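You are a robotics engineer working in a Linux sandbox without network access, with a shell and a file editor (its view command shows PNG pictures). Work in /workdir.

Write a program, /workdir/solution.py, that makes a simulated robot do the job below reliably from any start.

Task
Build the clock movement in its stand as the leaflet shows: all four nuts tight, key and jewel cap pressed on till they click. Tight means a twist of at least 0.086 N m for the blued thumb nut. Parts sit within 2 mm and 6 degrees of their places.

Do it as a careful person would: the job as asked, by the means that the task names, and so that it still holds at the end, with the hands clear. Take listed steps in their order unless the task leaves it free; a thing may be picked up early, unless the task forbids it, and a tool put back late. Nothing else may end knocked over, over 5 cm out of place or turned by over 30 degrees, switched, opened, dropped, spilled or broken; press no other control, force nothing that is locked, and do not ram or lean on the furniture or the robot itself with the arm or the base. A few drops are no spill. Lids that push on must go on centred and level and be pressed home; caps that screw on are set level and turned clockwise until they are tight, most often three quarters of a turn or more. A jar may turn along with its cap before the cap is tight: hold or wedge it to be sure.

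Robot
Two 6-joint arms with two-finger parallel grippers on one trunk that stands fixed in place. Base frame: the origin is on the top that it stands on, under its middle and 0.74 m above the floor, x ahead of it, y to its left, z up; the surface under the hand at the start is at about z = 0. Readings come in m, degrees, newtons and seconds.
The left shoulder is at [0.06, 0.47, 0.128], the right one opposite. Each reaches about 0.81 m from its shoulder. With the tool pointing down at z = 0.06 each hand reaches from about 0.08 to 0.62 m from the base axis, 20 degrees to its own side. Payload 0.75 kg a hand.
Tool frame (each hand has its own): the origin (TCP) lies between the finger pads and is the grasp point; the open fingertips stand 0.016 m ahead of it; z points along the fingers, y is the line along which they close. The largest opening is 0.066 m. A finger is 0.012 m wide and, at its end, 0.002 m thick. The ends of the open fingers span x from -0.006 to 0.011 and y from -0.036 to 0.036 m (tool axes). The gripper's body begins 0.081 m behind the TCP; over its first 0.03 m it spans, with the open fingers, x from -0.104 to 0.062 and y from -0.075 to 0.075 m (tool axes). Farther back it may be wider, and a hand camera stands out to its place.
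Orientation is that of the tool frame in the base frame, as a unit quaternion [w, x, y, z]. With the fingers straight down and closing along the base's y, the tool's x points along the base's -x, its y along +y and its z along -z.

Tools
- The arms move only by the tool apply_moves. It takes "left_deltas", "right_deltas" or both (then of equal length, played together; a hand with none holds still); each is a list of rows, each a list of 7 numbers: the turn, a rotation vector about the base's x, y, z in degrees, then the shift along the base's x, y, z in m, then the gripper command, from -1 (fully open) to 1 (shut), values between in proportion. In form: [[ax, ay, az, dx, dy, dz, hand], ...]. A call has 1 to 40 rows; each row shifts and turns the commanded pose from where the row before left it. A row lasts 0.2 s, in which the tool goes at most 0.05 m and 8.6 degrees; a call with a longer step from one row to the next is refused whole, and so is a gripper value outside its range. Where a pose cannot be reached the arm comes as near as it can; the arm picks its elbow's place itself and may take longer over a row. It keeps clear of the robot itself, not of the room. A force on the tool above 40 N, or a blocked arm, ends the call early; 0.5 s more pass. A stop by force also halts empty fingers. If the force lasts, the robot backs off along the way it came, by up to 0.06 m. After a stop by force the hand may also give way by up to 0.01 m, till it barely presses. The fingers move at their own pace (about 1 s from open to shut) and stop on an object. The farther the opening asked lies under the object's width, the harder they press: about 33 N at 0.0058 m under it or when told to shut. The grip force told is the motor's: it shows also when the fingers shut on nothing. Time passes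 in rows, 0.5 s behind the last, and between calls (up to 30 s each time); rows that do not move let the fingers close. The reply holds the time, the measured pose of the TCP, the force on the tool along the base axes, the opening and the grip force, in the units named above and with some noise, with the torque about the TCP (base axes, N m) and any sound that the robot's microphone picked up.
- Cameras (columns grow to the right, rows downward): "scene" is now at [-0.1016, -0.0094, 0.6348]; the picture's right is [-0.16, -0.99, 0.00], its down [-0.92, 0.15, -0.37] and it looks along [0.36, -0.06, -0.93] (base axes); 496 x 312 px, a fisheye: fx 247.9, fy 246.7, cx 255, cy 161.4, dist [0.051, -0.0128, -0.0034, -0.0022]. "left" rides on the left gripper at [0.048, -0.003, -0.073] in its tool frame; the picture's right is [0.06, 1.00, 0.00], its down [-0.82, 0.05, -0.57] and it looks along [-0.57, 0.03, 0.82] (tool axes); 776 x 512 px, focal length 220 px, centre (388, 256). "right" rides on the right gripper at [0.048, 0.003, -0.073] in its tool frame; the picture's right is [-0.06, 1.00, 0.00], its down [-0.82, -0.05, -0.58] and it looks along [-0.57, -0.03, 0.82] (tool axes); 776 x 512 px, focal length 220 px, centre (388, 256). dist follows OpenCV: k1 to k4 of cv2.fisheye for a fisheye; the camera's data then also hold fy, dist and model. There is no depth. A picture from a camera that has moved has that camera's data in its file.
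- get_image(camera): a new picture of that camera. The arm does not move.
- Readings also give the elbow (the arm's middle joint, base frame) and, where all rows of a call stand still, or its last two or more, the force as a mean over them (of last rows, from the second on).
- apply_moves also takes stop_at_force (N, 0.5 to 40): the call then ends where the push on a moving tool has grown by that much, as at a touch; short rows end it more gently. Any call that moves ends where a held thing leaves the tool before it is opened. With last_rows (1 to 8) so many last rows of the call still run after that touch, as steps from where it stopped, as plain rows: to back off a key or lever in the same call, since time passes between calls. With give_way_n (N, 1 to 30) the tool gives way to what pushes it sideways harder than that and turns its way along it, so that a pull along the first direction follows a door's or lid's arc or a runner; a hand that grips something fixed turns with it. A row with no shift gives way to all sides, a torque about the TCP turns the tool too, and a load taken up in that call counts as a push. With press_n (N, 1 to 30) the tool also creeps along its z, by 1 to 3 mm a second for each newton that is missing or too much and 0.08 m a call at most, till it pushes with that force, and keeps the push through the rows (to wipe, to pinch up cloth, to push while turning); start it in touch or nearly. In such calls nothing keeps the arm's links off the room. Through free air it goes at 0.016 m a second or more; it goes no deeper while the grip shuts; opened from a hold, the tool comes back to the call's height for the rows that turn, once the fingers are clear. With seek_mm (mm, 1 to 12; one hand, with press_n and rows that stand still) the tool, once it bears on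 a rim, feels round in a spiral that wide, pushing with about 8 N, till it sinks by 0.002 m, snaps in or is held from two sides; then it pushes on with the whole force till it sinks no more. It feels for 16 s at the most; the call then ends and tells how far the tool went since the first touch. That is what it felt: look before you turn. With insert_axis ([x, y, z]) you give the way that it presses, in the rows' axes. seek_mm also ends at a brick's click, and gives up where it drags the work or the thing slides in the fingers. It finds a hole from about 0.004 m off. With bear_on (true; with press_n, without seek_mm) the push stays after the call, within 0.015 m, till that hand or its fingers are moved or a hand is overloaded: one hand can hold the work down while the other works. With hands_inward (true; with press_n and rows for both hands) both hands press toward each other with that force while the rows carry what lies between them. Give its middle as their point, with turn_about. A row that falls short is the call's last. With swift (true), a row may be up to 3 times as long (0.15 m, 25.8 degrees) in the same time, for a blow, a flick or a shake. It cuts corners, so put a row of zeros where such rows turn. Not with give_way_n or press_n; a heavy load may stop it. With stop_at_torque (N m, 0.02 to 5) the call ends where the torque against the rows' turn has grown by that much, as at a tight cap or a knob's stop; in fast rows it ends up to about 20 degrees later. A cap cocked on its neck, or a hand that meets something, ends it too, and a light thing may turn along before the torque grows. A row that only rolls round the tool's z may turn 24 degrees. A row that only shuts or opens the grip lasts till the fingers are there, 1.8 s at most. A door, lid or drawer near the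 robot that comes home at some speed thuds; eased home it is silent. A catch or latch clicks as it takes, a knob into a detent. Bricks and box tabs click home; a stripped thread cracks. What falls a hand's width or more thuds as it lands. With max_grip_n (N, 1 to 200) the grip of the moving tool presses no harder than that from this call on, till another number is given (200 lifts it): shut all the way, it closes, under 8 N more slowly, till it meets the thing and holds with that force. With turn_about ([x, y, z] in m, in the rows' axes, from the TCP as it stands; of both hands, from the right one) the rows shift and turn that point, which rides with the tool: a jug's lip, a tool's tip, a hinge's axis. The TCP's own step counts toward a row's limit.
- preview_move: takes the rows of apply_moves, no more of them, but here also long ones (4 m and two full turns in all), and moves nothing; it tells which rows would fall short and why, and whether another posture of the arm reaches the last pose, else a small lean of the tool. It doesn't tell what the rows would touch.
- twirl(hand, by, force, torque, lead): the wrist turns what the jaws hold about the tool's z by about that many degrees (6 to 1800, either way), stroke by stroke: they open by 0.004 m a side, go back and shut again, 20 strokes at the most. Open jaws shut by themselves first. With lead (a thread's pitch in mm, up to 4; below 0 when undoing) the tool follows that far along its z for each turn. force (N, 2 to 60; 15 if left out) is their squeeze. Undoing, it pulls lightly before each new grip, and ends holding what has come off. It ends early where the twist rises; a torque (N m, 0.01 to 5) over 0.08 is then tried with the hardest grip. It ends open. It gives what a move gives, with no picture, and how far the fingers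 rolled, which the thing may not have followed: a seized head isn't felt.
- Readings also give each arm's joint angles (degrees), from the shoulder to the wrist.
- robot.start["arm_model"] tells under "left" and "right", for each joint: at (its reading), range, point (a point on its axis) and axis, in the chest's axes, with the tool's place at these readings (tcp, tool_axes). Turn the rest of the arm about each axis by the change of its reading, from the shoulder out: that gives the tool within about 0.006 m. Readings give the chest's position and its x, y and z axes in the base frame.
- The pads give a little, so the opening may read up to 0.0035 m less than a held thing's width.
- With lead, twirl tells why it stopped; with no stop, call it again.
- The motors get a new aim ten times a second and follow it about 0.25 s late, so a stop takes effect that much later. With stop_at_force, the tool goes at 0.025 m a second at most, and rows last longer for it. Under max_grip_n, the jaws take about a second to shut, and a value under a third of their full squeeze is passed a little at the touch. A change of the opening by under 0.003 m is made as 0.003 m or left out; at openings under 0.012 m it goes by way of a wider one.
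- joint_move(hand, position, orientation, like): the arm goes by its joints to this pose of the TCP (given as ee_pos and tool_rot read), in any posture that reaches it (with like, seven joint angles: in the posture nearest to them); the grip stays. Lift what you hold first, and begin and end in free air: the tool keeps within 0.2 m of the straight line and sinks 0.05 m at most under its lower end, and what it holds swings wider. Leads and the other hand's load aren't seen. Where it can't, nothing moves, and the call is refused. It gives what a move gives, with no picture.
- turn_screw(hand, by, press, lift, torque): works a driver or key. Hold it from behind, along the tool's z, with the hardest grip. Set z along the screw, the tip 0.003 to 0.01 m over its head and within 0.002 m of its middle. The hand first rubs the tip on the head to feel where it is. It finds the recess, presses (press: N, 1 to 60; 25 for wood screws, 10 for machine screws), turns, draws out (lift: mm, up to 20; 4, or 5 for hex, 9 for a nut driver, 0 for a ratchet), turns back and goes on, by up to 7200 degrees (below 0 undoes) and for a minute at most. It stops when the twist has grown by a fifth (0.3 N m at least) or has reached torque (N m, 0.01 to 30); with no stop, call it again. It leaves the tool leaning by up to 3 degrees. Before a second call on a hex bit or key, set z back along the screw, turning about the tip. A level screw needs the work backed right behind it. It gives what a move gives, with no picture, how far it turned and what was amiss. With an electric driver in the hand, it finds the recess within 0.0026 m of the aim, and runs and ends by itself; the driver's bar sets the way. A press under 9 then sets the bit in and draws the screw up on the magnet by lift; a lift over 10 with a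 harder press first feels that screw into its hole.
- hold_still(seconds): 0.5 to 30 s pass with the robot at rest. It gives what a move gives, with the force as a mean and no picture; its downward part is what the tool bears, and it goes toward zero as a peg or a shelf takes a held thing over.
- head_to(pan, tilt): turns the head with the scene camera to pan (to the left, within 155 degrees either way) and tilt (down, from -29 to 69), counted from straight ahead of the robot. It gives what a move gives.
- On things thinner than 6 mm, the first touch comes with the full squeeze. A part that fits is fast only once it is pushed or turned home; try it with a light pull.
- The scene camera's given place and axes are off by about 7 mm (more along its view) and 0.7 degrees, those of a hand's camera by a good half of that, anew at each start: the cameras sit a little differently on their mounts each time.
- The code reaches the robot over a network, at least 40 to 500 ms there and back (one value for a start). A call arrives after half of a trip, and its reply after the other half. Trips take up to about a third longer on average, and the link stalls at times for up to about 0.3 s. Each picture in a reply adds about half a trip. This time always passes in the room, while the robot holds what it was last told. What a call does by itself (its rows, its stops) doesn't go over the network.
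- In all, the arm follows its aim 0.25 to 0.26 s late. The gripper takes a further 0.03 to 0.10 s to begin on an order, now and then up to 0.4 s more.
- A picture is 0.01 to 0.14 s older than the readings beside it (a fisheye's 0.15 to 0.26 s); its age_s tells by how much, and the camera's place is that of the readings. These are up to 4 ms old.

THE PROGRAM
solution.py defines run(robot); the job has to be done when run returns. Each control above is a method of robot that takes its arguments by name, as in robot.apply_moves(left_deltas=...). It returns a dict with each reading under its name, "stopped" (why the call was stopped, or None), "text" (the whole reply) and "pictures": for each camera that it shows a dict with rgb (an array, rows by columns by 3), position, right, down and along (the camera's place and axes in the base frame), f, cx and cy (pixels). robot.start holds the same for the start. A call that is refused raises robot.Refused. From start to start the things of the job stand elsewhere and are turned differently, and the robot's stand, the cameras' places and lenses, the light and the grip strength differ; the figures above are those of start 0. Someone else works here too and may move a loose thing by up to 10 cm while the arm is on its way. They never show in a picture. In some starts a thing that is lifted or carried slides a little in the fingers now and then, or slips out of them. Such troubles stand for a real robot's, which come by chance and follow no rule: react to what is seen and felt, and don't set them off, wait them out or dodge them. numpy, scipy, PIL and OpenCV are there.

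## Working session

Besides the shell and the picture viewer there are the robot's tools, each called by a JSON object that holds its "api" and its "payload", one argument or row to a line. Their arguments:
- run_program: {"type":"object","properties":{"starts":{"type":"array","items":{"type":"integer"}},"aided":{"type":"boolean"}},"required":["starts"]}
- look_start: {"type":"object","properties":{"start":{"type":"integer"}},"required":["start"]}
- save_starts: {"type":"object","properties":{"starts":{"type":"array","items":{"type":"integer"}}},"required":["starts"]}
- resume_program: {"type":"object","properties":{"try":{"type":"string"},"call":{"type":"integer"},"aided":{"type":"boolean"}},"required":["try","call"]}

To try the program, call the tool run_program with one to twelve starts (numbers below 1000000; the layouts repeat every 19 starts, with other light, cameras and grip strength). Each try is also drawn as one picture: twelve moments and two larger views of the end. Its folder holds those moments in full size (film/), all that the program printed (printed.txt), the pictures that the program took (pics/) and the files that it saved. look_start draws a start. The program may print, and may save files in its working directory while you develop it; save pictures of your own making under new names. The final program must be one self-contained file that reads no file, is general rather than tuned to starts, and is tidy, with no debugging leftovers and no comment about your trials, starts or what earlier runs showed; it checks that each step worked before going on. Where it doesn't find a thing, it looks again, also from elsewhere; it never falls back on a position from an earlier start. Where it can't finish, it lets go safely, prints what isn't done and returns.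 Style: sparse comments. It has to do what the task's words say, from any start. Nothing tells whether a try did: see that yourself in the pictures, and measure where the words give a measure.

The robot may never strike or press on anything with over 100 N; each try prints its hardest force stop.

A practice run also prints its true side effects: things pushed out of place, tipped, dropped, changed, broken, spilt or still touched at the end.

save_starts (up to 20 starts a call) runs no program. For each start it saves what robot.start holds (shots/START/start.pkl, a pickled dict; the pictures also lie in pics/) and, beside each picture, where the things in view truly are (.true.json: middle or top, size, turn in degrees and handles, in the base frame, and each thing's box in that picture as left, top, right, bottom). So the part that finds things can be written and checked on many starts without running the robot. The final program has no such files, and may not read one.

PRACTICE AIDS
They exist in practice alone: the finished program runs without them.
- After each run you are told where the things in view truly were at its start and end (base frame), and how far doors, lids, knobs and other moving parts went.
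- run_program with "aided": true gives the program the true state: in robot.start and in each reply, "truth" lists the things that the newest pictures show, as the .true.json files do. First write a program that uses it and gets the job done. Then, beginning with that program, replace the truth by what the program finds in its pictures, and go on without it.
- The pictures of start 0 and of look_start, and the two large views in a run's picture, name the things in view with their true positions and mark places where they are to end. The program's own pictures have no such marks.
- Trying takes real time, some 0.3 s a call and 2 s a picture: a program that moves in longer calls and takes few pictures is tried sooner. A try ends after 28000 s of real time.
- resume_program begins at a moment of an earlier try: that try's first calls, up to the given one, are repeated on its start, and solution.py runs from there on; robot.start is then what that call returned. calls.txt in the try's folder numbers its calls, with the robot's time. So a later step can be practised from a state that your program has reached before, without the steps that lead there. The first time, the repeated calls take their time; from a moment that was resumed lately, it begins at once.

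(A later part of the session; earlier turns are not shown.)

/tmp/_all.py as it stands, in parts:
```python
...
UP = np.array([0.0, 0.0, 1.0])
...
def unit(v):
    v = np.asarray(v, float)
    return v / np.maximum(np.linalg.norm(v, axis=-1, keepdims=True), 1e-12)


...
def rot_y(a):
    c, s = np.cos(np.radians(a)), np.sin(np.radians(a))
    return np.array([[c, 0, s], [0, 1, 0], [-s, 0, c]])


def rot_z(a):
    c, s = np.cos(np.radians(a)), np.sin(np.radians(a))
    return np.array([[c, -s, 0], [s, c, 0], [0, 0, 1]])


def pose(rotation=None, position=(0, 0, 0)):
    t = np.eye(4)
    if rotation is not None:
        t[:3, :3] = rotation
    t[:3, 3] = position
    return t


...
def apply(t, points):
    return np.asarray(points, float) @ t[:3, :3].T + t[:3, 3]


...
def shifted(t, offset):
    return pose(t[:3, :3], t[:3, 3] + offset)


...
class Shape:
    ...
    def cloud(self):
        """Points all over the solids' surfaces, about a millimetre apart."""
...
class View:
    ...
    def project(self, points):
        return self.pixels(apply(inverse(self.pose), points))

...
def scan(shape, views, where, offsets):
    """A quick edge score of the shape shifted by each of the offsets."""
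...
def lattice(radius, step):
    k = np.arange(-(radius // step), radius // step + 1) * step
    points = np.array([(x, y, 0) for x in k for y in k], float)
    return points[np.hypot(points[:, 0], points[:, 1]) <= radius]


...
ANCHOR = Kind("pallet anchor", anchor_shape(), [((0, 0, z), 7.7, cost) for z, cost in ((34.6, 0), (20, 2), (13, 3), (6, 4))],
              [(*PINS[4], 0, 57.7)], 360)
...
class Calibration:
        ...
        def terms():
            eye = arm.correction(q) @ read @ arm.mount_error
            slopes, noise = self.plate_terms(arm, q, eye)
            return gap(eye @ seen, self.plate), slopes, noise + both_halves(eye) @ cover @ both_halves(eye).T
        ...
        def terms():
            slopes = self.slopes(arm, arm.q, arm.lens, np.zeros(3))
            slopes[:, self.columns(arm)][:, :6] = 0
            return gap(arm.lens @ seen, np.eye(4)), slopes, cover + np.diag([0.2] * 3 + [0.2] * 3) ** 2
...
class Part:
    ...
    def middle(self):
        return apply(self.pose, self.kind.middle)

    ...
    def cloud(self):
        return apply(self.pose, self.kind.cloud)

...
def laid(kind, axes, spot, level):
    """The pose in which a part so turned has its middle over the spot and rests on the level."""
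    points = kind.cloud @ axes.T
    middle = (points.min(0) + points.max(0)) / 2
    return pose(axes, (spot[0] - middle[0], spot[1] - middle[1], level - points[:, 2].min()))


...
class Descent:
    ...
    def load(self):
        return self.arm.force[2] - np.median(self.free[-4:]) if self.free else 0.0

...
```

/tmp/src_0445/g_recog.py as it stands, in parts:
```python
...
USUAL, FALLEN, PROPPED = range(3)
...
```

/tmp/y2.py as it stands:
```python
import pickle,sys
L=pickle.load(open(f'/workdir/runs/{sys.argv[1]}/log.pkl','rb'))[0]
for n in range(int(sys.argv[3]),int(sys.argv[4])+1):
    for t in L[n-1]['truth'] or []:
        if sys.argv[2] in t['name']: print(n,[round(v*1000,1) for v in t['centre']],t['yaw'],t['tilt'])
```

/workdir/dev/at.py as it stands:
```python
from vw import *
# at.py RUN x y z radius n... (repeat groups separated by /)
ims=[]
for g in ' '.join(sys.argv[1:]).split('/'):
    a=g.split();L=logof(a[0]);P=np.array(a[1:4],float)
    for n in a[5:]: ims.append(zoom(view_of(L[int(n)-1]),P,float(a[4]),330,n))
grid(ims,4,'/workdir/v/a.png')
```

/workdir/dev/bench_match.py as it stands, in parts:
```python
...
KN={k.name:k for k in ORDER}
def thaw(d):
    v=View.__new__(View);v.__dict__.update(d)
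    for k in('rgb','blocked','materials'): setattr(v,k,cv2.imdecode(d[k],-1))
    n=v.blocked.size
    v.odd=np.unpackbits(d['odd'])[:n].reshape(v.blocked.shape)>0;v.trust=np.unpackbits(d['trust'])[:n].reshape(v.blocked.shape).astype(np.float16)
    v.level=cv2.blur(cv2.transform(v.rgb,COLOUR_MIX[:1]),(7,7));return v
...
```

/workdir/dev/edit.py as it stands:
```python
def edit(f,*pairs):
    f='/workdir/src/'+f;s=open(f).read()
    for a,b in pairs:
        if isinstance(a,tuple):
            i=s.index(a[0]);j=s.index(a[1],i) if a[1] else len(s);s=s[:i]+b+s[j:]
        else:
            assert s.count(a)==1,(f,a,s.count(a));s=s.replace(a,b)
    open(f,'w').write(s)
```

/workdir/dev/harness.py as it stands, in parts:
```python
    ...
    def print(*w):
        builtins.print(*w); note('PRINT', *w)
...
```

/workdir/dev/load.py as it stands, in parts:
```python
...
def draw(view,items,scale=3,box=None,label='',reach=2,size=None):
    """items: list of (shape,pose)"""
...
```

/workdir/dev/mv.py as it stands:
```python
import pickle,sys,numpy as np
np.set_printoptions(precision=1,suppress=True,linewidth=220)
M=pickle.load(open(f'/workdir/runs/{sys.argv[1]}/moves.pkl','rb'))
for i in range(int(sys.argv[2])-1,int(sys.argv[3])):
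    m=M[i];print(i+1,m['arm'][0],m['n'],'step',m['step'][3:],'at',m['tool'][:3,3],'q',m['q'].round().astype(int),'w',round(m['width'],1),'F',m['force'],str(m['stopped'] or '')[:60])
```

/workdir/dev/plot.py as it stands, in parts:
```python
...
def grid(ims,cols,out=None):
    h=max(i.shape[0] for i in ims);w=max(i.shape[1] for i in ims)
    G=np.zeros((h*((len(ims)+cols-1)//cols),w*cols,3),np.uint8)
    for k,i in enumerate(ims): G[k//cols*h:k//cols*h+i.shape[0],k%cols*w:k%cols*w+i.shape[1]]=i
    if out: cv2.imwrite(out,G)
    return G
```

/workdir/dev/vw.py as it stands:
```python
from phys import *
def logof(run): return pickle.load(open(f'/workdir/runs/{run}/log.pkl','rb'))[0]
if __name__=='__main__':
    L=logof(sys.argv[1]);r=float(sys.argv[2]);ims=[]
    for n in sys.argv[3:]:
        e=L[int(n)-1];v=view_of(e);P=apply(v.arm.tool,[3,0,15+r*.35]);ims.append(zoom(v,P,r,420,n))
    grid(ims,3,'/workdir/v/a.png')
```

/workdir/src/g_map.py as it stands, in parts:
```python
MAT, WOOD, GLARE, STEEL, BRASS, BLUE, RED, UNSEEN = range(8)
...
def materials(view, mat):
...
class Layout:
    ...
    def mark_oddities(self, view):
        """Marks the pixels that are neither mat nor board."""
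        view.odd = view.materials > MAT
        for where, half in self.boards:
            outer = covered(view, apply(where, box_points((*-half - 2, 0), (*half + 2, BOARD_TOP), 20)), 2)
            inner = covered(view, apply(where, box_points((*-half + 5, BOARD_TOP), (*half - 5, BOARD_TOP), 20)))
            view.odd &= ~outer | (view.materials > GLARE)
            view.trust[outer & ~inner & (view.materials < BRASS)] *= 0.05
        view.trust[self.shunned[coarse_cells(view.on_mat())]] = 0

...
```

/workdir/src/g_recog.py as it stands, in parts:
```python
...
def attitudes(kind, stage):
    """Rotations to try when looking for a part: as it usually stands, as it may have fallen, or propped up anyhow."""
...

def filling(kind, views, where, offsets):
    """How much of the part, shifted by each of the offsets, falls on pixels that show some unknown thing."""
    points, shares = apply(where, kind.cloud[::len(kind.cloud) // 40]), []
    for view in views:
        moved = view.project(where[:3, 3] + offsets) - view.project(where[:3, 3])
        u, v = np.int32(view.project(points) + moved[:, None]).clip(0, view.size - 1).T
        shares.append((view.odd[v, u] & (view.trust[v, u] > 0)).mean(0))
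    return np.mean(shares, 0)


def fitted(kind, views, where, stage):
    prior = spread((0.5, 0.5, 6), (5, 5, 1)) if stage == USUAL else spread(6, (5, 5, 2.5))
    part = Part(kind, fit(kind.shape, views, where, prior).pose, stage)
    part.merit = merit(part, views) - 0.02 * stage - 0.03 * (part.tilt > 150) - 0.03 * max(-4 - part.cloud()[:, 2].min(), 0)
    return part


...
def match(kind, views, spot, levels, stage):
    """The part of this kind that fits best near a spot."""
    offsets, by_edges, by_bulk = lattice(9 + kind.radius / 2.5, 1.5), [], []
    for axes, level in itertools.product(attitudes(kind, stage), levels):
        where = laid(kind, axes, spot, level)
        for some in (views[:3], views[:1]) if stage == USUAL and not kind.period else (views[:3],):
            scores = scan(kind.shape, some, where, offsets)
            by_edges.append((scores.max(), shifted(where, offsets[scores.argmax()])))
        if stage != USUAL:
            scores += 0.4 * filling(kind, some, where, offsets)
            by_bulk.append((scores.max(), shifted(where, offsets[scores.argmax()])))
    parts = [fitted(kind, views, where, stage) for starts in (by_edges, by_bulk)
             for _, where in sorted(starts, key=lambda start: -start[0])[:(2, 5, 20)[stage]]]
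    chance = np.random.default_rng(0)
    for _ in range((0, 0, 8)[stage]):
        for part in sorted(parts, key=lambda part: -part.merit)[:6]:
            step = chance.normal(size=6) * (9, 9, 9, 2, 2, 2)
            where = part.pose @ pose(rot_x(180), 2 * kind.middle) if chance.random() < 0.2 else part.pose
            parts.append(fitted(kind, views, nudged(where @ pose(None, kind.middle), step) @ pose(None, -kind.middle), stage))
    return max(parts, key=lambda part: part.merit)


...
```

View /workdir/v/a.png

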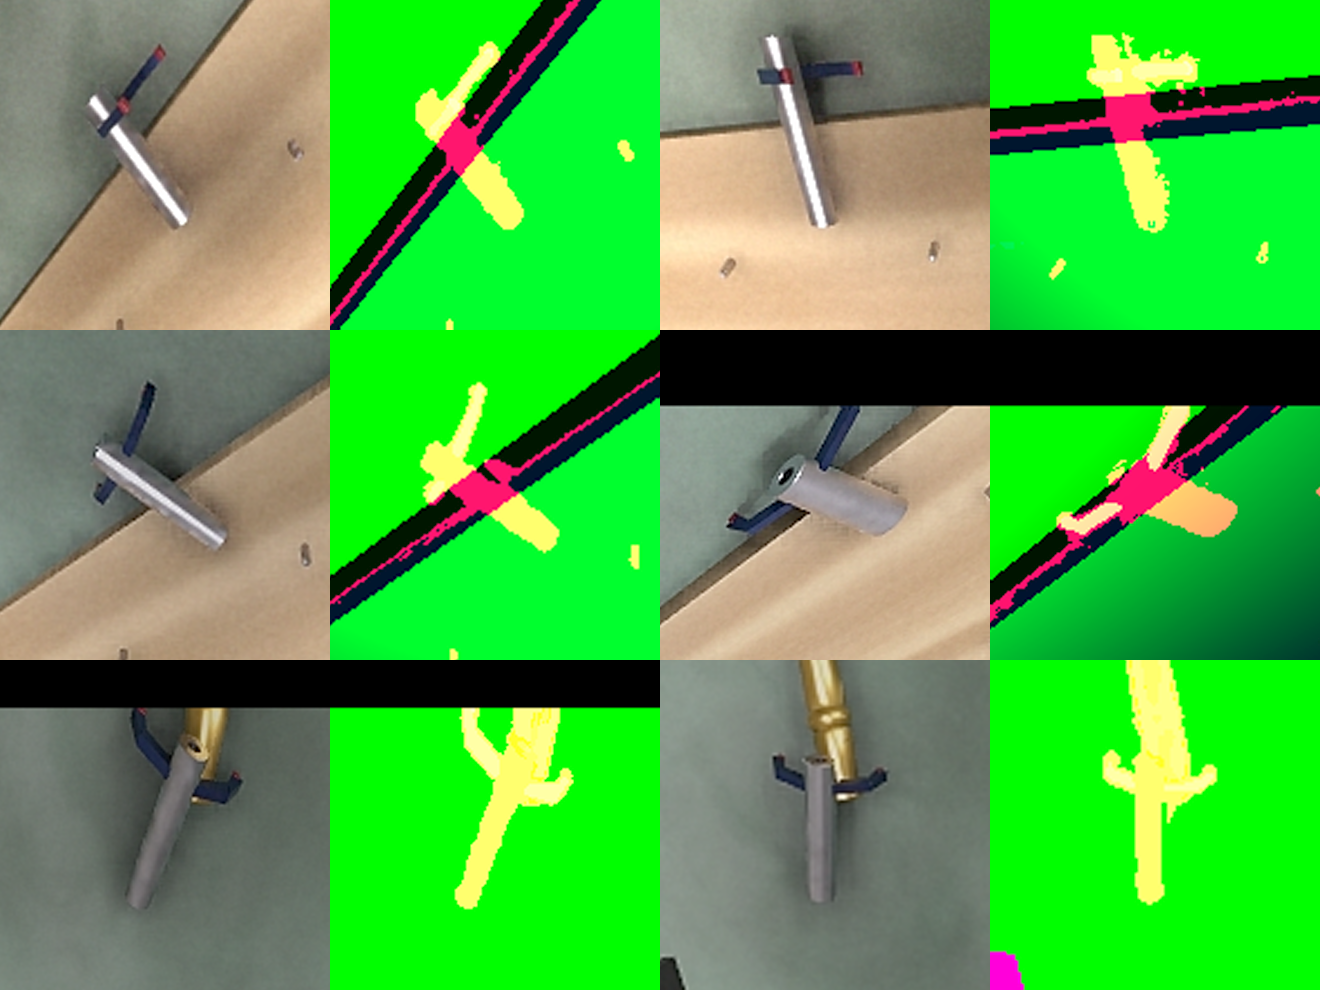

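```bash
cd /workdir; grep -l "episodes_" /tmp/*.py dev/*.py; ls -la /tmp/episodes_*; cat $(grep -l "dump" $(grep -l "episodes_" /tmp/*.py dev/*.py) | head -1)
```

```text
dev/bench_match.py
dev/episodes.py
-rw-r--r-- 1 agent agent 139237278 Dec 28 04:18 /tmp/episodes_035_start0.pkl
-rw-r--r-- 1 agent agent 174612879 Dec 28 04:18 /tmp/episodes_035_start10.pkl
"""collects search episodes with a fallen part -> /tmp/episodes.pkl"""
import sys,re;sys.path.insert(0,'/workdir/dev')
from relay import *
KN={k.name:k for k in ORDER};eps=[]
for run in sys.argv[1:]:
    L=logof(run);last=0;kind=None;seen=[];todo=[]
    for l in open(f'/workdir/runs/{run}/notes.txt'):
        m=re.match(r'\[\d+s (\d+)p \d+m\]\s+(.*)',l)
        if not m: continue
        p=int(m[1]);a=re.match(r'(.*) at \[',m[2])
        if a and a[1] in KN: kind=KN[a[1]]
        if m[2].startswith('identify') and kind and 6<=p-last<=14 and 'identify' not in prev:
            tr=[x for k in range(p,max(last,p-8),-1) for x in L[k-1]['truth'] or [] if all(w in x['name'] for w in kind.name.split()) and x['tilt']>8 and x['centre'][2]<.045]
            if tr and not any(k is kind and norm(np.array(tr[0]['centre'])-c)<.012 and abs(t-tr[0]['tilt'])<8 for k,c,t in seen):
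                seen.append((kind,np.array(tr[0]['centre']),tr[0]['tilt']));todo.append(((max(last+1,p-11),p),kind,tr[0]))
        last=p;prev=m[2]
    if not todo: continue
    first,lays=layout_of(run,[t[0] for t in todo])
    for (rng,kind,tr),lay in zip(todo,lays):
        c=np.array(tr['centre'])*1000;spots=sorted(lay.spots(),key=lambda s:norm((s-c)[:2]))
        spot=spots[0] if spots and norm((spots[0]-c)[:2])<30 else None
        if spot is None: print(run,rng,kind.name,c,tr['tilt'],'NO SPOT');continue
        views=best_views(lay.views,spot,6)
        eps.append(dict(name=f'{run[2]}_{run[9:]}:{rng[1]}',kind=kind.name,c=c,tilt=tr['tilt'],spot=spot,floor=set(lay.level(spot+lattice(20,8))),
            views=[dict(no=v.no,rgb=cv2.imencode('.png',v.rgb)[1],f=v.f,centre=v.centre,size=v.size,pose=v.pose,blocked=cv2.imencode('.png',v.blocked)[1],materials=cv2.imencode('.png',v.materials)[1],odd=np.packbits(v.odd),trust=np.packbits(v.trust>0)) for v in views]))
    print(run,len(todo),flush=True)
pickle.dump(eps,open(f'/tmp/episodes_{sys.argv[1]}.pkl','wb'))
```

```bash
cd /workdir; cat dev/relay.py; (OMP_NUM_THREADS=1 timeout 560 python -u dev/episodes.py 036_start0 036_start1 036_start5 & OMP_NUM_THREADS=1 timeout 560 python -u dev/episodes.py 036_start8 036_start13 036_start16; wait) 2>&1 | tail
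```

```text
from vw import *
import load
def layout_of(run,ranges,extra=()):
    """Layout from picture numbers; mat colours from the calibration views"""
    L=logof(run);cal=[view_of(e) for e in L[5:24]]
    mats={n:mat_colour([v for v in cal if v.arm.name==n]) for n in('left','right')}
    def V(a,b):
        vs=[view_of(e) for e in L[a-1:b]]
        for i,v in enumerate(vs): v.arm.mat=mats[v.arm.name];v.no=a+i
        return vs
    first=Layout(V(5,56),L[56]['plate'])
    return first,[Layout(V(a,b),L[b-1]['plate'],first) for a,b in ranges]
def terms(part,views):
    for view in views:
        found = fit(part.kind.shape, [view], part.pose, spread(0.3, (2, 2, 0.5)), reaches=(3.5, 2.5, 1.5, 1.5))
        window, mask = silhouette(view, apply(found.pose, part.kind.cloud))
        odd, inner = view.odd[window], (mask > 0) & (view.materials[window] != UNSEEN)
        outer = (cv2.dilate(mask, np.ones((13, 13))) > cv2.dilate(mask, np.ones((7, 7)))) & (view.trust[window] > 0)
        st=view.materials[window][inner]
        print('   ',view.no,round(found.score,2),round(found.seen,2),'spill',round(odd[outer].sum() / (outer.sum() + 5),2),'fill',round(odd[inner].mean(),2),'col',round(off_colour(part.kind,st,.17),2))
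036_start0 3
036_start8 8
036_start1 3
036_start13 2
036_start5 5
036_start16 2
```

```bash
cd /workdir; OMP_NUM_THREADS=1 timeout 550 python dev/bench_match.py 'anchor' 30; cd dev; python - <<'E'
from edit import edit
edit('g_recog.py',(("    offsets, by_edges, by_bulk","    chance ="),'''    offsets, by_edges, by_bulk = lattice(9 + kind.radius / 2.5 + kind.height / 5 * (stage > USUAL), 1.5), [], []
    for axes, level in itertools.product(attitudes(kind, stage), levels):
        where = laid(kind, axes, spot, level)
        for some in (views[:3], views[:1]) if stage > USUAL or not kind.period else (views[:3],):
            scores = scan(kind.shape, some, where, offsets)
            if stage > USUAL and len(some) == 1:
                scores += 0.4 * filling(kind, some, where, offsets)
                by_bulk.append((scores.max(), shifted(where, offsets[scores.argmax()])))
            else:
                by_edges.append((scores.max(), shifted(where, offsets[scores.argmax()])))
    starts = [where for _, where in sorted(by_edges, key=lambda start: -start[0])[:(2, 5, 20)[stage]]]
    for _, where in sorted(by_bulk, key=lambda start: -start[0])[:(0, 8, 25)[stage]]:
        depths = np.arange(-12, 13)[:, None] * unit(where[:3, 3] - views[0].pose[:3, 3])
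        starts.append(shifted(where, depths[scan(kind.shape, views, where, depths).argmax()]))
    parts = [fitted(kind, views, where, stage) for where in starts]
'''))
E
cd ..; OMP_NUM_THREADS=1 timeout 550 python dev/bench_match.py 'anchor' 30
```

```text
pallet anchor 25s .42 .43 .45 .45 .45 .46 .47 .47 .49 .50 .50 .50 .50 .50 .50 .50 .52 .52 .52 .53 .54 .54 .55 .56 .57 .58 .59 | BAD 5_5:286 t100>78 [-13.   6.  -8.] -0.13; 5_8:242 t90>71 [ -9. -12.  -2.] 0.28; 6_0:111 t98>83 [-14.   8.  -7.] 0.19;
27 of 30
Still running in the background as job /tmp/bash_jobs.1000/7dd034341516 (pid 10716).
```

```bash
cat /tmp/bash_jobs.1000/7dd034341516/stdout | tail -2; cd /workdir; cat > /tmp/r2.py <<'E'
import sys,re;sys.path.insert(0,'/workdir/dev')
from bench_match import *
from rig import draw,grid
e=[e for e in eps if e['name']==sys.argv[1]][0];kind=KN[e['kind']];views=[thaw(d) for d in e['views']][:4]
print(e['c'],e['spot'],e['floor'])
res=[]
for yaw in (0,90,180,270):
  for spin in range(0,360,15):
    ax=rot_z(yaw)@rot_y(90)@rot_z(spin)
    w=pose(ax,np.array([232,266,12.])-ax@kind.middle);offs=np.vstack([lattice(12,1)+UP*z for z in (-3,0,3)])
    sc=scan(kind.shape,views[:3],w,offs);res.append((sc.max(),yaw,spin,shifted(w,offs[sc.argmax()])))
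ims=[]
for sc,yaw,spin,w in sorted(res,key=lambda r:-r[0])[:3]:
    p=fitted(kind,views,w,1);print(round(sc,2),yaw,spin,p.middle.round(),round(p.tilt),round(p.merit,2))
    from relay import terms
    terms(p,views)
    ims+=[draw(v,[(kind.shape,p.pose)],size=330) for v in views]
grid(ims,4,'/workdir/v/a.png')
E
timeout 300 python /tmp/r2.py 6_0:111
```

```text
pallet anchor 30s 0.02 .45 .45 .45 .46 .46 .47 .47 .48 .48 .49 .50 .50 .50 .50 .51 .51 .52 .52 .52 .52 .54 .54 .54 .56 .56 .57 .59 | BAD 5_8:242 t90>71 [ -8. -12.  -2.] 0.28; 6_0:111 t98>81 [-14.   9.   1.] 0.15;
28 of 30
[236. 265.  14.] [222. 264.   0.] {np.float32(0.0), np.float32(8.0)}
0.49 270 255 [225. 273.   8.] 92 -0.18
    107 0.4 0.42 spill 0.27 fill 0.41 col 0.25
    106 0.5 0.43 spill 0.29 fill 0.58 col 0.01
    100 0.5 0.44 spill 0.22 fill 0.46 col 0.18
    102 0.44 0.54 spill 0.4 fill 0.64 col 0.06
0.49 270 240 [225. 272.   8.] 85 -0.1
    107 0.38 0.43 spill 0.26 fill 0.42 col 0.22
    106 0.54 0.44 spill 0.28 fill 0.58 col 0.01
    100 0.52 0.42 spill 0.23 fill 0.46 col 0.12
    102 0.39 0.63 spill 0.39 fill 0.65 col 0.07
0.45 270 225 [225. 272.   8.] 85 -0.09
    107 0.37 0.44 spill 0.26 fill 0.43 col 0.2
    106 0.54 0.43 spill 0.26 fill 0.58 col 0.01
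    100 0.51 0.43 spill 0.23 fill 0.47 col 0.11
    102 0.38 0.63 spill 0.37 fill 0.65 col 0.07
```

View /workdir/v/a.png

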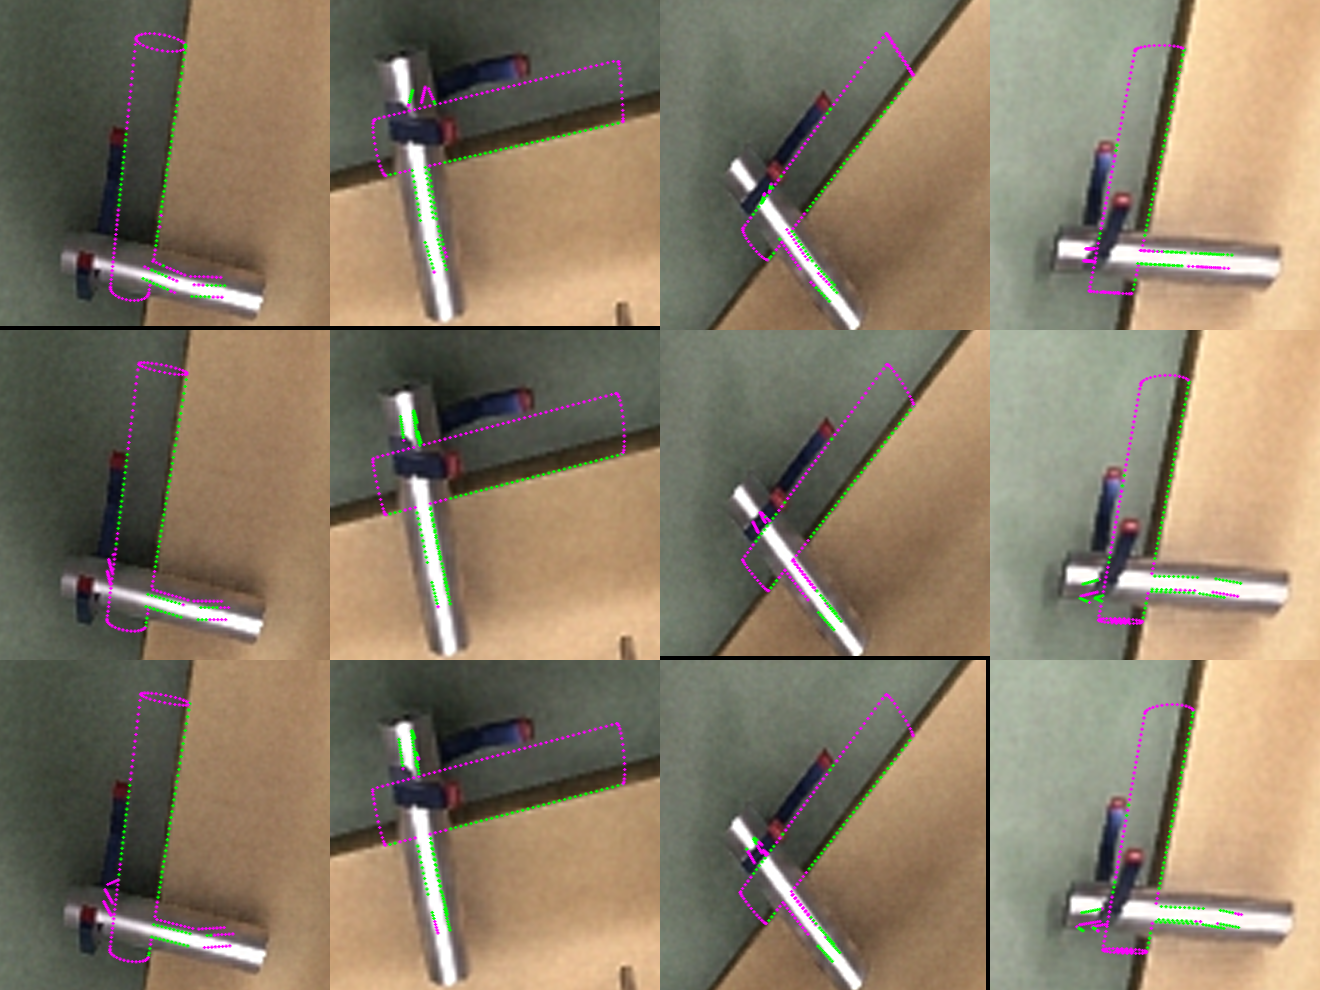

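```bash
cd /workdir/dev; python - <<'E'
from edit import edit
edit('g_map.py',("""            view.trust[outer & ~inner & (view.materials < BRASS)] *= 0.05
""","""            edge = outer & ~inner & (view.materials < BRASS)
            view.odd &= ~edge | (cv2.morphologyEx(np.uint8(view.odd), cv2.MORPH_OPEN, np.ones((5, 5))) > 0)
            view.trust[edge] *= 0.05
"""))
edit('g_recog.py',(("def filling(","def fitted("),'''def filling(kind, views, where, offsets):
    """How much of the part, shifted by each of the offsets, falls on pixels that show some unknown thing."""
    points, shares = kind.cloud[::len(kind.cloud) // 60], []
    blue = (np.hypot(*points[:, :2].T) > 4.2)[:, None]
    for view in views:
        moved = view.project(where[:3, 3] + offsets) - view.project(where[:3, 3])
        u, v = np.int32(view.project(apply(where, points)) + 0.5 + moved[:, None]).clip(0, view.size - 1).T
        hits = view.odd[v, u] & (view.trust[v, u] > 0)
        shares.append((hits & ((view.materials[v, u] >= BLUE) == blue) if kind is ANCHOR else hits).mean(0))
    return np.mean(shares, 0)


'''),
(("        for some in (views[:3], views[:1]) if stage > USUAL","    starts = [where"),'''        for some in (views[:3], views[:1]) if stage > USUAL or not kind.period else (views[:3],):
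            scores, by_one = scan(kind.shape, some, where, offsets), stage > USUAL and len(some) == 1
            if by_one:
                scores += 0.8 * filling(kind, some, where, offsets)
            (by_bulk if by_one else by_edges).append((scores.max(), shifted(where, offsets[scores.argmax()])))
'''),
("""depths[scan(kind.shape, views, where, depths).argmax()]""","""depths[(scan(kind.shape, views, where, depths) + filling(kind, views, where, depths)).argmax()]"""))
E
cd ..; rm /tmp/episodes_036*; (OMP_NUM_THREADS=1 timeout 560 python -u dev/episodes.py 036_start0 036_start1 036_start5 & OMP_NUM_THREADS=1 timeout 560 python -u dev/episodes.py 036_start8 036_start13 036_start16; wait) >/dev/null 2>&1; OMP_NUM_THREADS=1 timeout 400 python dev/bench_match.py 'anchor(6_|5_5:286|5_8:242)' 30
```

```text
pallet anchor 44s .39 .42 .43 .48 .48 .49 .52 .53 .54 .56 .57 | BAD
11 of 11
```

```bash
cd /workdir; cp solution.py /tmp/sol_036.py; (OMP_NUM_THREADS=1 timeout 3000 python dev/bench_match.py '^(?!pallet)' 7 > /tmp/bench1.txt 2>&1 &) ; grep -n -A8 "ratchet wheel at \[ 98. 350" runs/036_start0/notes.txt | cut -c1-150 | head -8; grep -n -A3 "drag" runs/036_start0/notes.txt | cut -c1-150 | head -4;  grep -A6 "at \[102. 353.   5.\] tilt 178 left 45" runs/036_start0/notes.txt | cut -c1-150
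```

```text
427:[3326s 378p 1764m] ratchet wheel at [ 98. 350.   5.] tilt 178 left 60 140 cost 29.1 ('RELAY', array([146., 181.,  29.]), 70)
428-[3329s 379p 1766m]    sight 0.73 [ 2.1 -2.4  0.1 -0.   0.3 -1.9]
429-[3330s 380p 1768m]    sight 0.63 [ 3.  -2.1  0.1 -0.1 -0.1 -1.3]
430-[3330s 380p 1768m]    lead 0.79
431-[3333s 380p 1773m]    reach [ 0.  -0.6  0.8  0.4 -0.4 -6.1] 16.8
432-[3333s 380p 1774m] Trying again: the fingers did not get down beside the ratchet wheel.
433-[3357s 388p 1793m] identify 15 0 [('ratchet wheel', array([ 98., 351.,   5.]), 178, np.float64(0.49))] -> [('ratchet wheel', array([ 98., 351.,   
434-[3357s 388p 1793m] ratchet wheel at [ 98. 351.   4.] tilt 179 left 225 150 cost 32.4 ('RELAY', array([146., 181.,  30.]), 80)
448:[3420s 408p 1850m] drag ratchet wheel [ 98. 351.   7.] 179 -> [127.51 300.14   0.  ] left [-0.2  0.3 -0.9]
449-[3452s 416p 1881m] identify 20 0 [('ratchet wheel', array([ 98., 352.,   7.]), 0, np.float64(0.43))] -> [('ratchet wheel', array([ 98., 352.,   5.
450-[3452s 416p 1881m] ratchet wheel at [ 98. 352.   5.] tilt 177 left 30 140 cost 35.1 ('RELAY', array([146., 181.,  29.]), 70)
451-[3455s 417p 1883m]    sight 0.73 [ 2.4 -2.2  0.2  0.1 -0.4 -1.4]
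[3635s 474p 2060m] ratchet wheel at [102. 353.   5.] tilt 178 left 45 160 cost 40.2 ('RELAY', array([146., 181.,  30.]), 90)
[3637s 475p 2062m]    sight 0.61 [ 3.6  0.   0.1 -0.  -0.2 -1.5]
[3639s 476p 2064m]    sight 0.58 [ 2.7 -1.3  0.  -0.2 -0.   0.3]
[3639s 476p 2064m]    lead 0.96
[3642s 476p 2070m]    reach [ 0.  -0.2  0.3 -0.   0.3 -2.5] 8.8
[3643s 476p 2072m] Trying again: the ratchet wheel is not in the fingers.
[3666s 484p 2091m] identify 20 0 [('ratchet wheel', array([106., 355.,   8.]), 0, np.float64(0.43))] -> [('ratchet wheel', array([107., 355.,   5.]), 
```

```bash
cd /workdir; python dev/mv.py 036_start0 1768 1774; python dev/mv.py 036_start0 1851 1864;  python dev/mv.py 036_start0 2065 2072; python /tmp/y2.py 036_start0 ratchet 379 480 | awk '{k=$2$3$4$6; if(k!=l)print; l=k}'
```

```text
1768 l 2 step [0. 0. 0.] at [101.6 338.9  26.8] q [ 72   6 138  -1  75   4] w 66.0 F [ 0.6 -1.   4.7] 
1769 l 1 step [0. 0. 0.] at [102.1 339.   26.7] q [ 72   6 138  -1  75   5] w 43.0 F [ 1.1 -1.   4.6] 
1770 l 5 step [-0. -0. -6.] at [101.7 340.6  19.8] q [ 73   8 138  -2  74   7] w 43.0 F [0.1 1.6 3.3] 
1771 l 3 step [ 0.1 -0.9 -2.2] at [101.9 341.7  17.8] q [ 74   9 138  -2  74   7] w 43.0 F [-1.5  5.7  2.5] 
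1772 l 2 step [ 0.1 -1.5  0. ] at [101.7 339.4  17.4] q [ 74   9 137  -2  74   8] w 43.0 F [-1.1  5.4  1. ] 
1773 l 4 step [ 0.2 -0.2 -4.5] at [101.6 339.4  16.6] q [ 74  10 137  -2  74   8] w 42.6 F [-0.8  2.8 20.1] 
1774 l 7 step [ 0.  0. 10.] at [101.6 340.7  20. ] q [ 74   9 137  -2  75   8] w 43.0 F [-1.2  0.8 -7.3] 
1851 l 11 step [-45.9  27.8 -23.5] at [102.7 343.4  71.4] q [ 68 -18 144   2  74   4] w 0.0 F [ 0.3 -0.8  4. ] 
1852 l 5 step [-0.4 -0.1 -6. ] at [102.1 343.5  65.6] q [ 68 -17 144   2  73   4] w 0.0 F [-0.1  0.   5.2] 
1853 l 5 step [-0.1 -0.1 -6. ] at [102.7 343.   59.7] q [ 68 -16 145   2  71   4] w 0.0 F [ 1.2 -0.8  4.4] 
1854 l 5 step [-0.4  0.2 -6. ] at [102.6 343.   53.7] q [ 68 -15 146   2  70   4] w 0.0 F [-0.4 -2.1  3.3] 
1855 l 5 step [-0.4  0.2 -6. ] at [102.  343.7  47.2] q [ 68 -14 146   2  68   4] w 0.0 F [ 0.5 -0.5  4.5] 
1856 l 5 step [-0.  -0.2 -6. ] at [102.3 342.6  41.4] q [ 68 -13 147   2  66   4] w 0.0 F [ 0.6 -1.8  5.4] 
1857 l 3 step [-0.2  0.4 -3.9] at [101.7 343.9  37.6] q [ 68 -12 147   2  65   4] w 0.0 F [ 0.9 -0.6  4.2] 
1858 l 2 step [ 0.2 -0.3 -1.6] at [101.7 343.7  35.8] q [ 68 -12 147   2  65   4] w 0.0 F [0.5 0.8 4.6] 
1859 l 5 step [ 0.1 -0.2 -6. ] at [102.1 342.3  30.1] q [ 68 -10 147   2  63   4] w 0.0 F [0.3 0.  5. ] 
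1860 l 4 step [-0.1  0.5 -4.3] at [101.8 343.   25.9] q [ 68 -10 148   2  62   4] w 0.0 F [ 0.7 -1.7  4.4] 
1861 l 2 step [ 0.1  0.2 -1.8] at [102.1 342.8  24.3] q [ 68  -9 148   2  62   4] w 0.0 F [ 0.  -1.6  6.4] 
1862 l 4 step [-0.1  0.3 -4.4] at [102.5 341.7  23.5] q [ 68  -9 148   2  61   4] w 0.0 F [ 0.1  0.7 33. ] 
1863 l 9 step [ 17.4 -30.4  -0.1] at [117.2 316.9  17.6] q [ 67  -3 142   1  61   3] w 0.0 F [-3.5  6.6 -0.3] 
1864 l 7 step [ 0.4 -0.1 55.1] at [117.  317.1  69.4] q [ 67 -10 138   1  74   3] w 0.0 F [-0.2 -0.1 -7. ] 
2065 l 1 step [0. 0. 0.] at [103.9 345.9  29. ] q [ 74 -11 148  -4  63   1] w 43.0 F [ 1.6 -3.8  2.5] 
2066 l 4 step [ 0.1 -0.6 -4.5] at [102.7 348.7  24.2] q [ 75  -9 148  -4  63   3] w 43.0 F [-1.4  6.1  1.2] 
2067 l 2 step [ 0.7 -2.2  0. ] at [103.8 346.6  23.4] q [ 76  -8 148  -5  63   4] w 43.0 F [ 0.2  4.3 -2.4] 
2068 l 2 step [ 0.2 -1.   0. ] at [104.2 346.   23.9] q [ 76  -8 147  -5  63   4] w 43.0 F [-0.6  6.  -0.3] 
2069 l 4 step [-0.1 -0.7 -5.3] at [104.2 344.7  18.9] q [ 76  -6 147  -5  62   4] w 43.0 F [-2.1  4.8  0.9] 
2070 l 3 step [-0.1  0.  -2.3] at [104.1 344.5  18.2] q [ 76  -6 147  -5  61   4] w 43.0 F [-2.3  5.2 10. ] 
2071 l 6 step [0.  0.  8.8] at [103.8 346.   23.3] q [ 76  -7 147  -5  63   4] w 43.0 F [-0.1 -0.2 -7.9] 
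2072 l 1 step [0. 0. 0.] at [103.9 345.4  24.1] q [ 76  -7 147  -5  63   4] w 0.0 F [-1.2  2.1 -3.9] 
439 [108.0, 355.0, 4.0] -56.0 180
477 [112.0, 357.0, 4.0] -55.0 180
```

```bash
cd /workdir; n() { grep -A$3 -E "$2" runs/$1/notes.txt | head -$(($3+1)) | sed 's/np.float64//g; s/  */ /g' | cut -c1-170; echo; }; n 036_start8 "large wheel at \[150" 5; n 036_start8 "escape wheel at \[451" 5;  n 036_start13 "anchor at \[171. 207" 6; grep -B3 STOPPED runs/036_start13/notes.txt | sed 's/np.float64//g; s/  */ /g'| cut -c1-200 | head -4; n 036_start1 "anchor at \[234" 75 | grep -v "peck -\|follow" | cut -c1-100 | awk 'NR<5 || /lower|Try/' ; python dev/at.py 036_start8 150 -29 20 45 66 67 / 036_start8 451 14 25 30 139 140
```

```text
[310s 65p 173m] large wheel at [150. -29. 20.] tilt 0 right 75 10 cost 0.3 direct
[313s 66p 177m] sight 0.88 [ 0.1 -0. 0. 0.7 0.2 -0.4]
[315s 67p 179m] sight 0.45 [ 0.1 -0. -0. 0. 0.1 -0.1]
[317s 67p 186m] reach [-0. -0. 0.1 0.3 0.1 1.7] -0.5
[318s 67p 187m] Trying again: the large wheel is not in the fingers.
[338s 75p 207m] identify 10 0 [('large wheel', array([102., 49., 17.]), 132, (0.52))] -> [('large wheel', array([102., 49., 17.]), 132, (0.52))]

[596s 138p 504m] escape wheel at [451. 14. 20.] tilt 1 right 45 20 cost 3.9 direct
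[598s 139p 506m] sight 0.67 [ 0. -0. 0. 0.2 -0.2 0.3]
[600s 140p 508m] sight 0.64 [ 0. -0.1 -0. 0. 0. 0. ]
[601s 140p 513m] reach [ 0.1 -0. 0.1 -0.6 0.5 1.4] 2.4
[602s 140p 514m] Trying again: the escape wheel is not in the fingers.
[645s 148p 535m] identify 11 0 [('escape wheel', array([455., 1., 8.]), 75, (0.43))] -> [('escape wheel', array([455., 2., 11.]), 80, (0.45))]

[2429s 321p 943m] pallet anchor at [171. 207. 13.] tilt 86 right 345 -35 cost 7.6 direct
[2442s 322p 946m] sight 0.61 [ 0.9 -2.6 0.1 2.1 1.1 -0.9]
[2444s 323p 948m] sight 0.57 [-0. -0.2 -0.1 0.6 -0. -0.3]
[2458s 323p 973m] reach [ 2.1 -2.3 0.4 2.1 2.9 -45.9] 0.0
[2458s 323p 973m] Trying again: the fingers did not get down beside the pallet anchor.
[2543s 335p 1002m] identify 14 0 [] -> []
[2585s 337p 1006m] identify 23 0 [('pallet anchor', array([399., 125., 4.]), 84, (0.2))] -> []

[1392s 169p 607m] identify 30 0 [('cross bridge', array([ 362., -102., 23.]), 0, (0.42))] -> [('cross bridge', array([ 362., -102., 23.]), 0, (0.57))]
[1452s 171p 611m] identify 35 0 [('pallet anchor', array([387., 122., 21.]), 165, (0.23))] -> []
[1653s 212p 696m] identify 44 14 [] -> []
[1679s 217p 707m] STOPPED left stopped in row 19 (left hand): the force on the tool passed its limit at 40 N (the reading [578. 423. 146.] [ 9.2 -1.9 7.3]
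[791s 139p 487m] pallet anchor at [234. 285. 12.] tilt 90 left 210 -55 cost 12.7 direct
[799s 140p 489m] sight 0.66 [-0.3 1.1 0.9 -1.6 0.1 0.5]
[800s 141p 491m] sight 0.68 [-0.1 -0.3 0. 0.6 -0. -0.6]
[803s 141p 500m] reach [ 0. 0.2 0.1 -0.4 -0.2 1. ] -0.3
[824s 145p 526m] lower [-0.4 0.9 39.2] 1.1 [-1.3 0. 3.4]
[826s 145p 527m] lower [ 0.9 2.6 36.9] 5.2 [-0.7 -0.7 7.5]
[827s 145p 528m] lower [ 2.1 3.9 36.2] 7.5 [-1.7 0.1 9.8]
[843s 148p 548m] lower [-0.3 0. 37. ] -1.9 [-0.4 6.4 1.9]
[844s 148p 549m] lower [ 0.5 0.2 33.7] 0.6 [-0.9 1.7 4.4]
[845s 148p 550m] lower [ 0.7 0.5 31.3] 4.4 [-2.7 0.7 8.2]
[846s 148p 551m] lower [ 1.7 0.8 30. ] 7.8 [-2.6 2.5 11.6]
[847s 148p 552m] lower [ 2.2 1.3 29.1] 12.0 [-6.6 5.9 15.9]
[848s 148p 553m] lower [ 3.9 1.4 27.7] 16.0 [-6. 7.3 19.8]
[863s 151p 571m] lower [-0.4 -0.1 39.6] 1.1 [-2. 3.9 4.1]
[864s 151p 572m] lower [ 0.5 0.8 34.4] 2.4 [-1.6 0.7 5.4]
[865s 151p 573m] lower [ 1. 1.7 33.2] 5.1 [-2.1 -1. 8.1]
[867s 151p 574m] lower [ 2.2 2.6 32.3] 10.0 [-3.7 -2.1 13. ]
[868s 151p 575m] lower [ 2.7 2.5 30.8] 13.4 [-5.5 3.7 16.3]
[869s 151p 576m] lower [ 2.8 2.9 29.5] 17.2 [-5.7 7.1 20.1]
[873s 151p 579m] Trying again: the pallet anchor does not go down its pin.
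[886s 152p 594m] lower [-5.5 -3.5 1.8] 1.2 [-3.6 12.8 0. ]
[886s 152p 595m] lower [-5.3 -3.5 1.8] 4.0 [-1.7 6.1 2.9]
[887s 152p 596m] lower [-5.7 -3.7 1.1] 5.4 [ 0.2 -2.9 4.2]
[887s 152p 597m] lower [-4.9 -3.3 0.6] 7.0 [ 0.6 -0.3 5.8]
[888s 152p 598m] lower [-4.5 -3. -0.4] 7.0 [ 0.3 -0.9 5.8]
[947s 163p 637m] Trying again: the fingers did not get down beside the pallet anchor.
```

View /workdir/v/a.png

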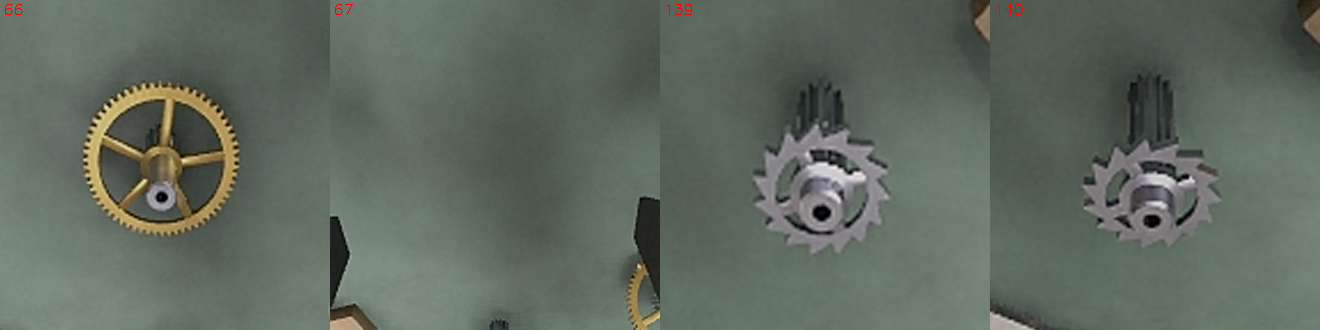

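```bash
cd /workdir; grep -n -B1 -A1 STOPPED runs/036_start13/notes.txt | sed 's/np.float64//g; s/  */ /g; s/array//g'| cut -c1-250 | tail -7; python dev/mv.py 036_start13 706 708; python - <<'E'
import pickle
L,T=pickle.load(open('/workdir/runs/036_start13/log.pkl','rb'))
seen={}
for e in L[:220]:
    for t in e['truth'] or []:
        if t['centre'][1]>.33 or 'leaf' in t['name']: seen[t['name']]=([round(v*1000) for v in t['centre']],[round(v*1000) for v in t['size']],t['yaw'])
print(seen)
E
python dev/vw.py 036_start13 150 215 216 217; cat /tmp/bench1.txt
```

```text
213-[2072s 278p 854m] identify 24 0 [] -> []
214:[2085s 279p 857m] STOPPED left stopped in row 10 (left hand): the force on the tool passed its limit at 40 N (the reading [594. 424. 147.] [ 7.9 -3.3 6.9]
215-[2155s 283p 865m] identify 26 0 [] -> []
--
376-[3466s 479p 1564m] follow 0 0.54 [-0.2 0.3 0.2] [-0.2 -0.1 0. ] [0.54 0.54 0.54 0.54 0.54 0.54 0.54 0.54]
377:[3467s 479p 1565m] STOPPED right stopped in row 1 (right hand): the held thing left the tool; the commanded pose is now the [ 381. -101. 92.] [3.5 4.1 1.2]
378-[3467s 479p 1565m] Trying again: the cross bridge is not in the fingers.
706 l 2 step [0. 0. 0.] at [548.4 422.2 134.3] q [ 14  14  96 -27  50  61] w 66.0 F [-0.6 -0.2  3.9] 
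707 l 25 step [ 47.4 -21.5  -2.7] at [577.5 422.8 146.2] q [ 7 27 67 -4 76 -1] w 66.0 F [ 9.2 -1.9  7.3] stopped in row 19 (left hand): the force on the tool passed 
708 l 19 step [-416.2 -219.1  -51.9] at [167.5 205.4 106.4] q [ 78 -18 136 -18  47  57] w 66.0 F [0.7 0.6 3.8] 
{'empty steel case': ([214, 512, 20], [39, 31, 8], -110.0), 'gold bezel': ([270, 512, 18], [35, 34, 5], -110.0), 'copper case cover': ([326, 512, 18], [31, 31, 5], -110.0), 'basket knob': ([410, 535, 9], [27, 27, 17], -90.0), 'case parts board': ([270, 450, 9], [185, 170, 18], -90.0), 'movement leaflet': ([554, -121, 133], [420, 193, 265], -94.0), 'gauze lid': ([405, 655, 6], [113, 113, 11], -90.0), 'basket leaflet': ([576, 650, 133], [420, 193, 265], -90.0)}
```

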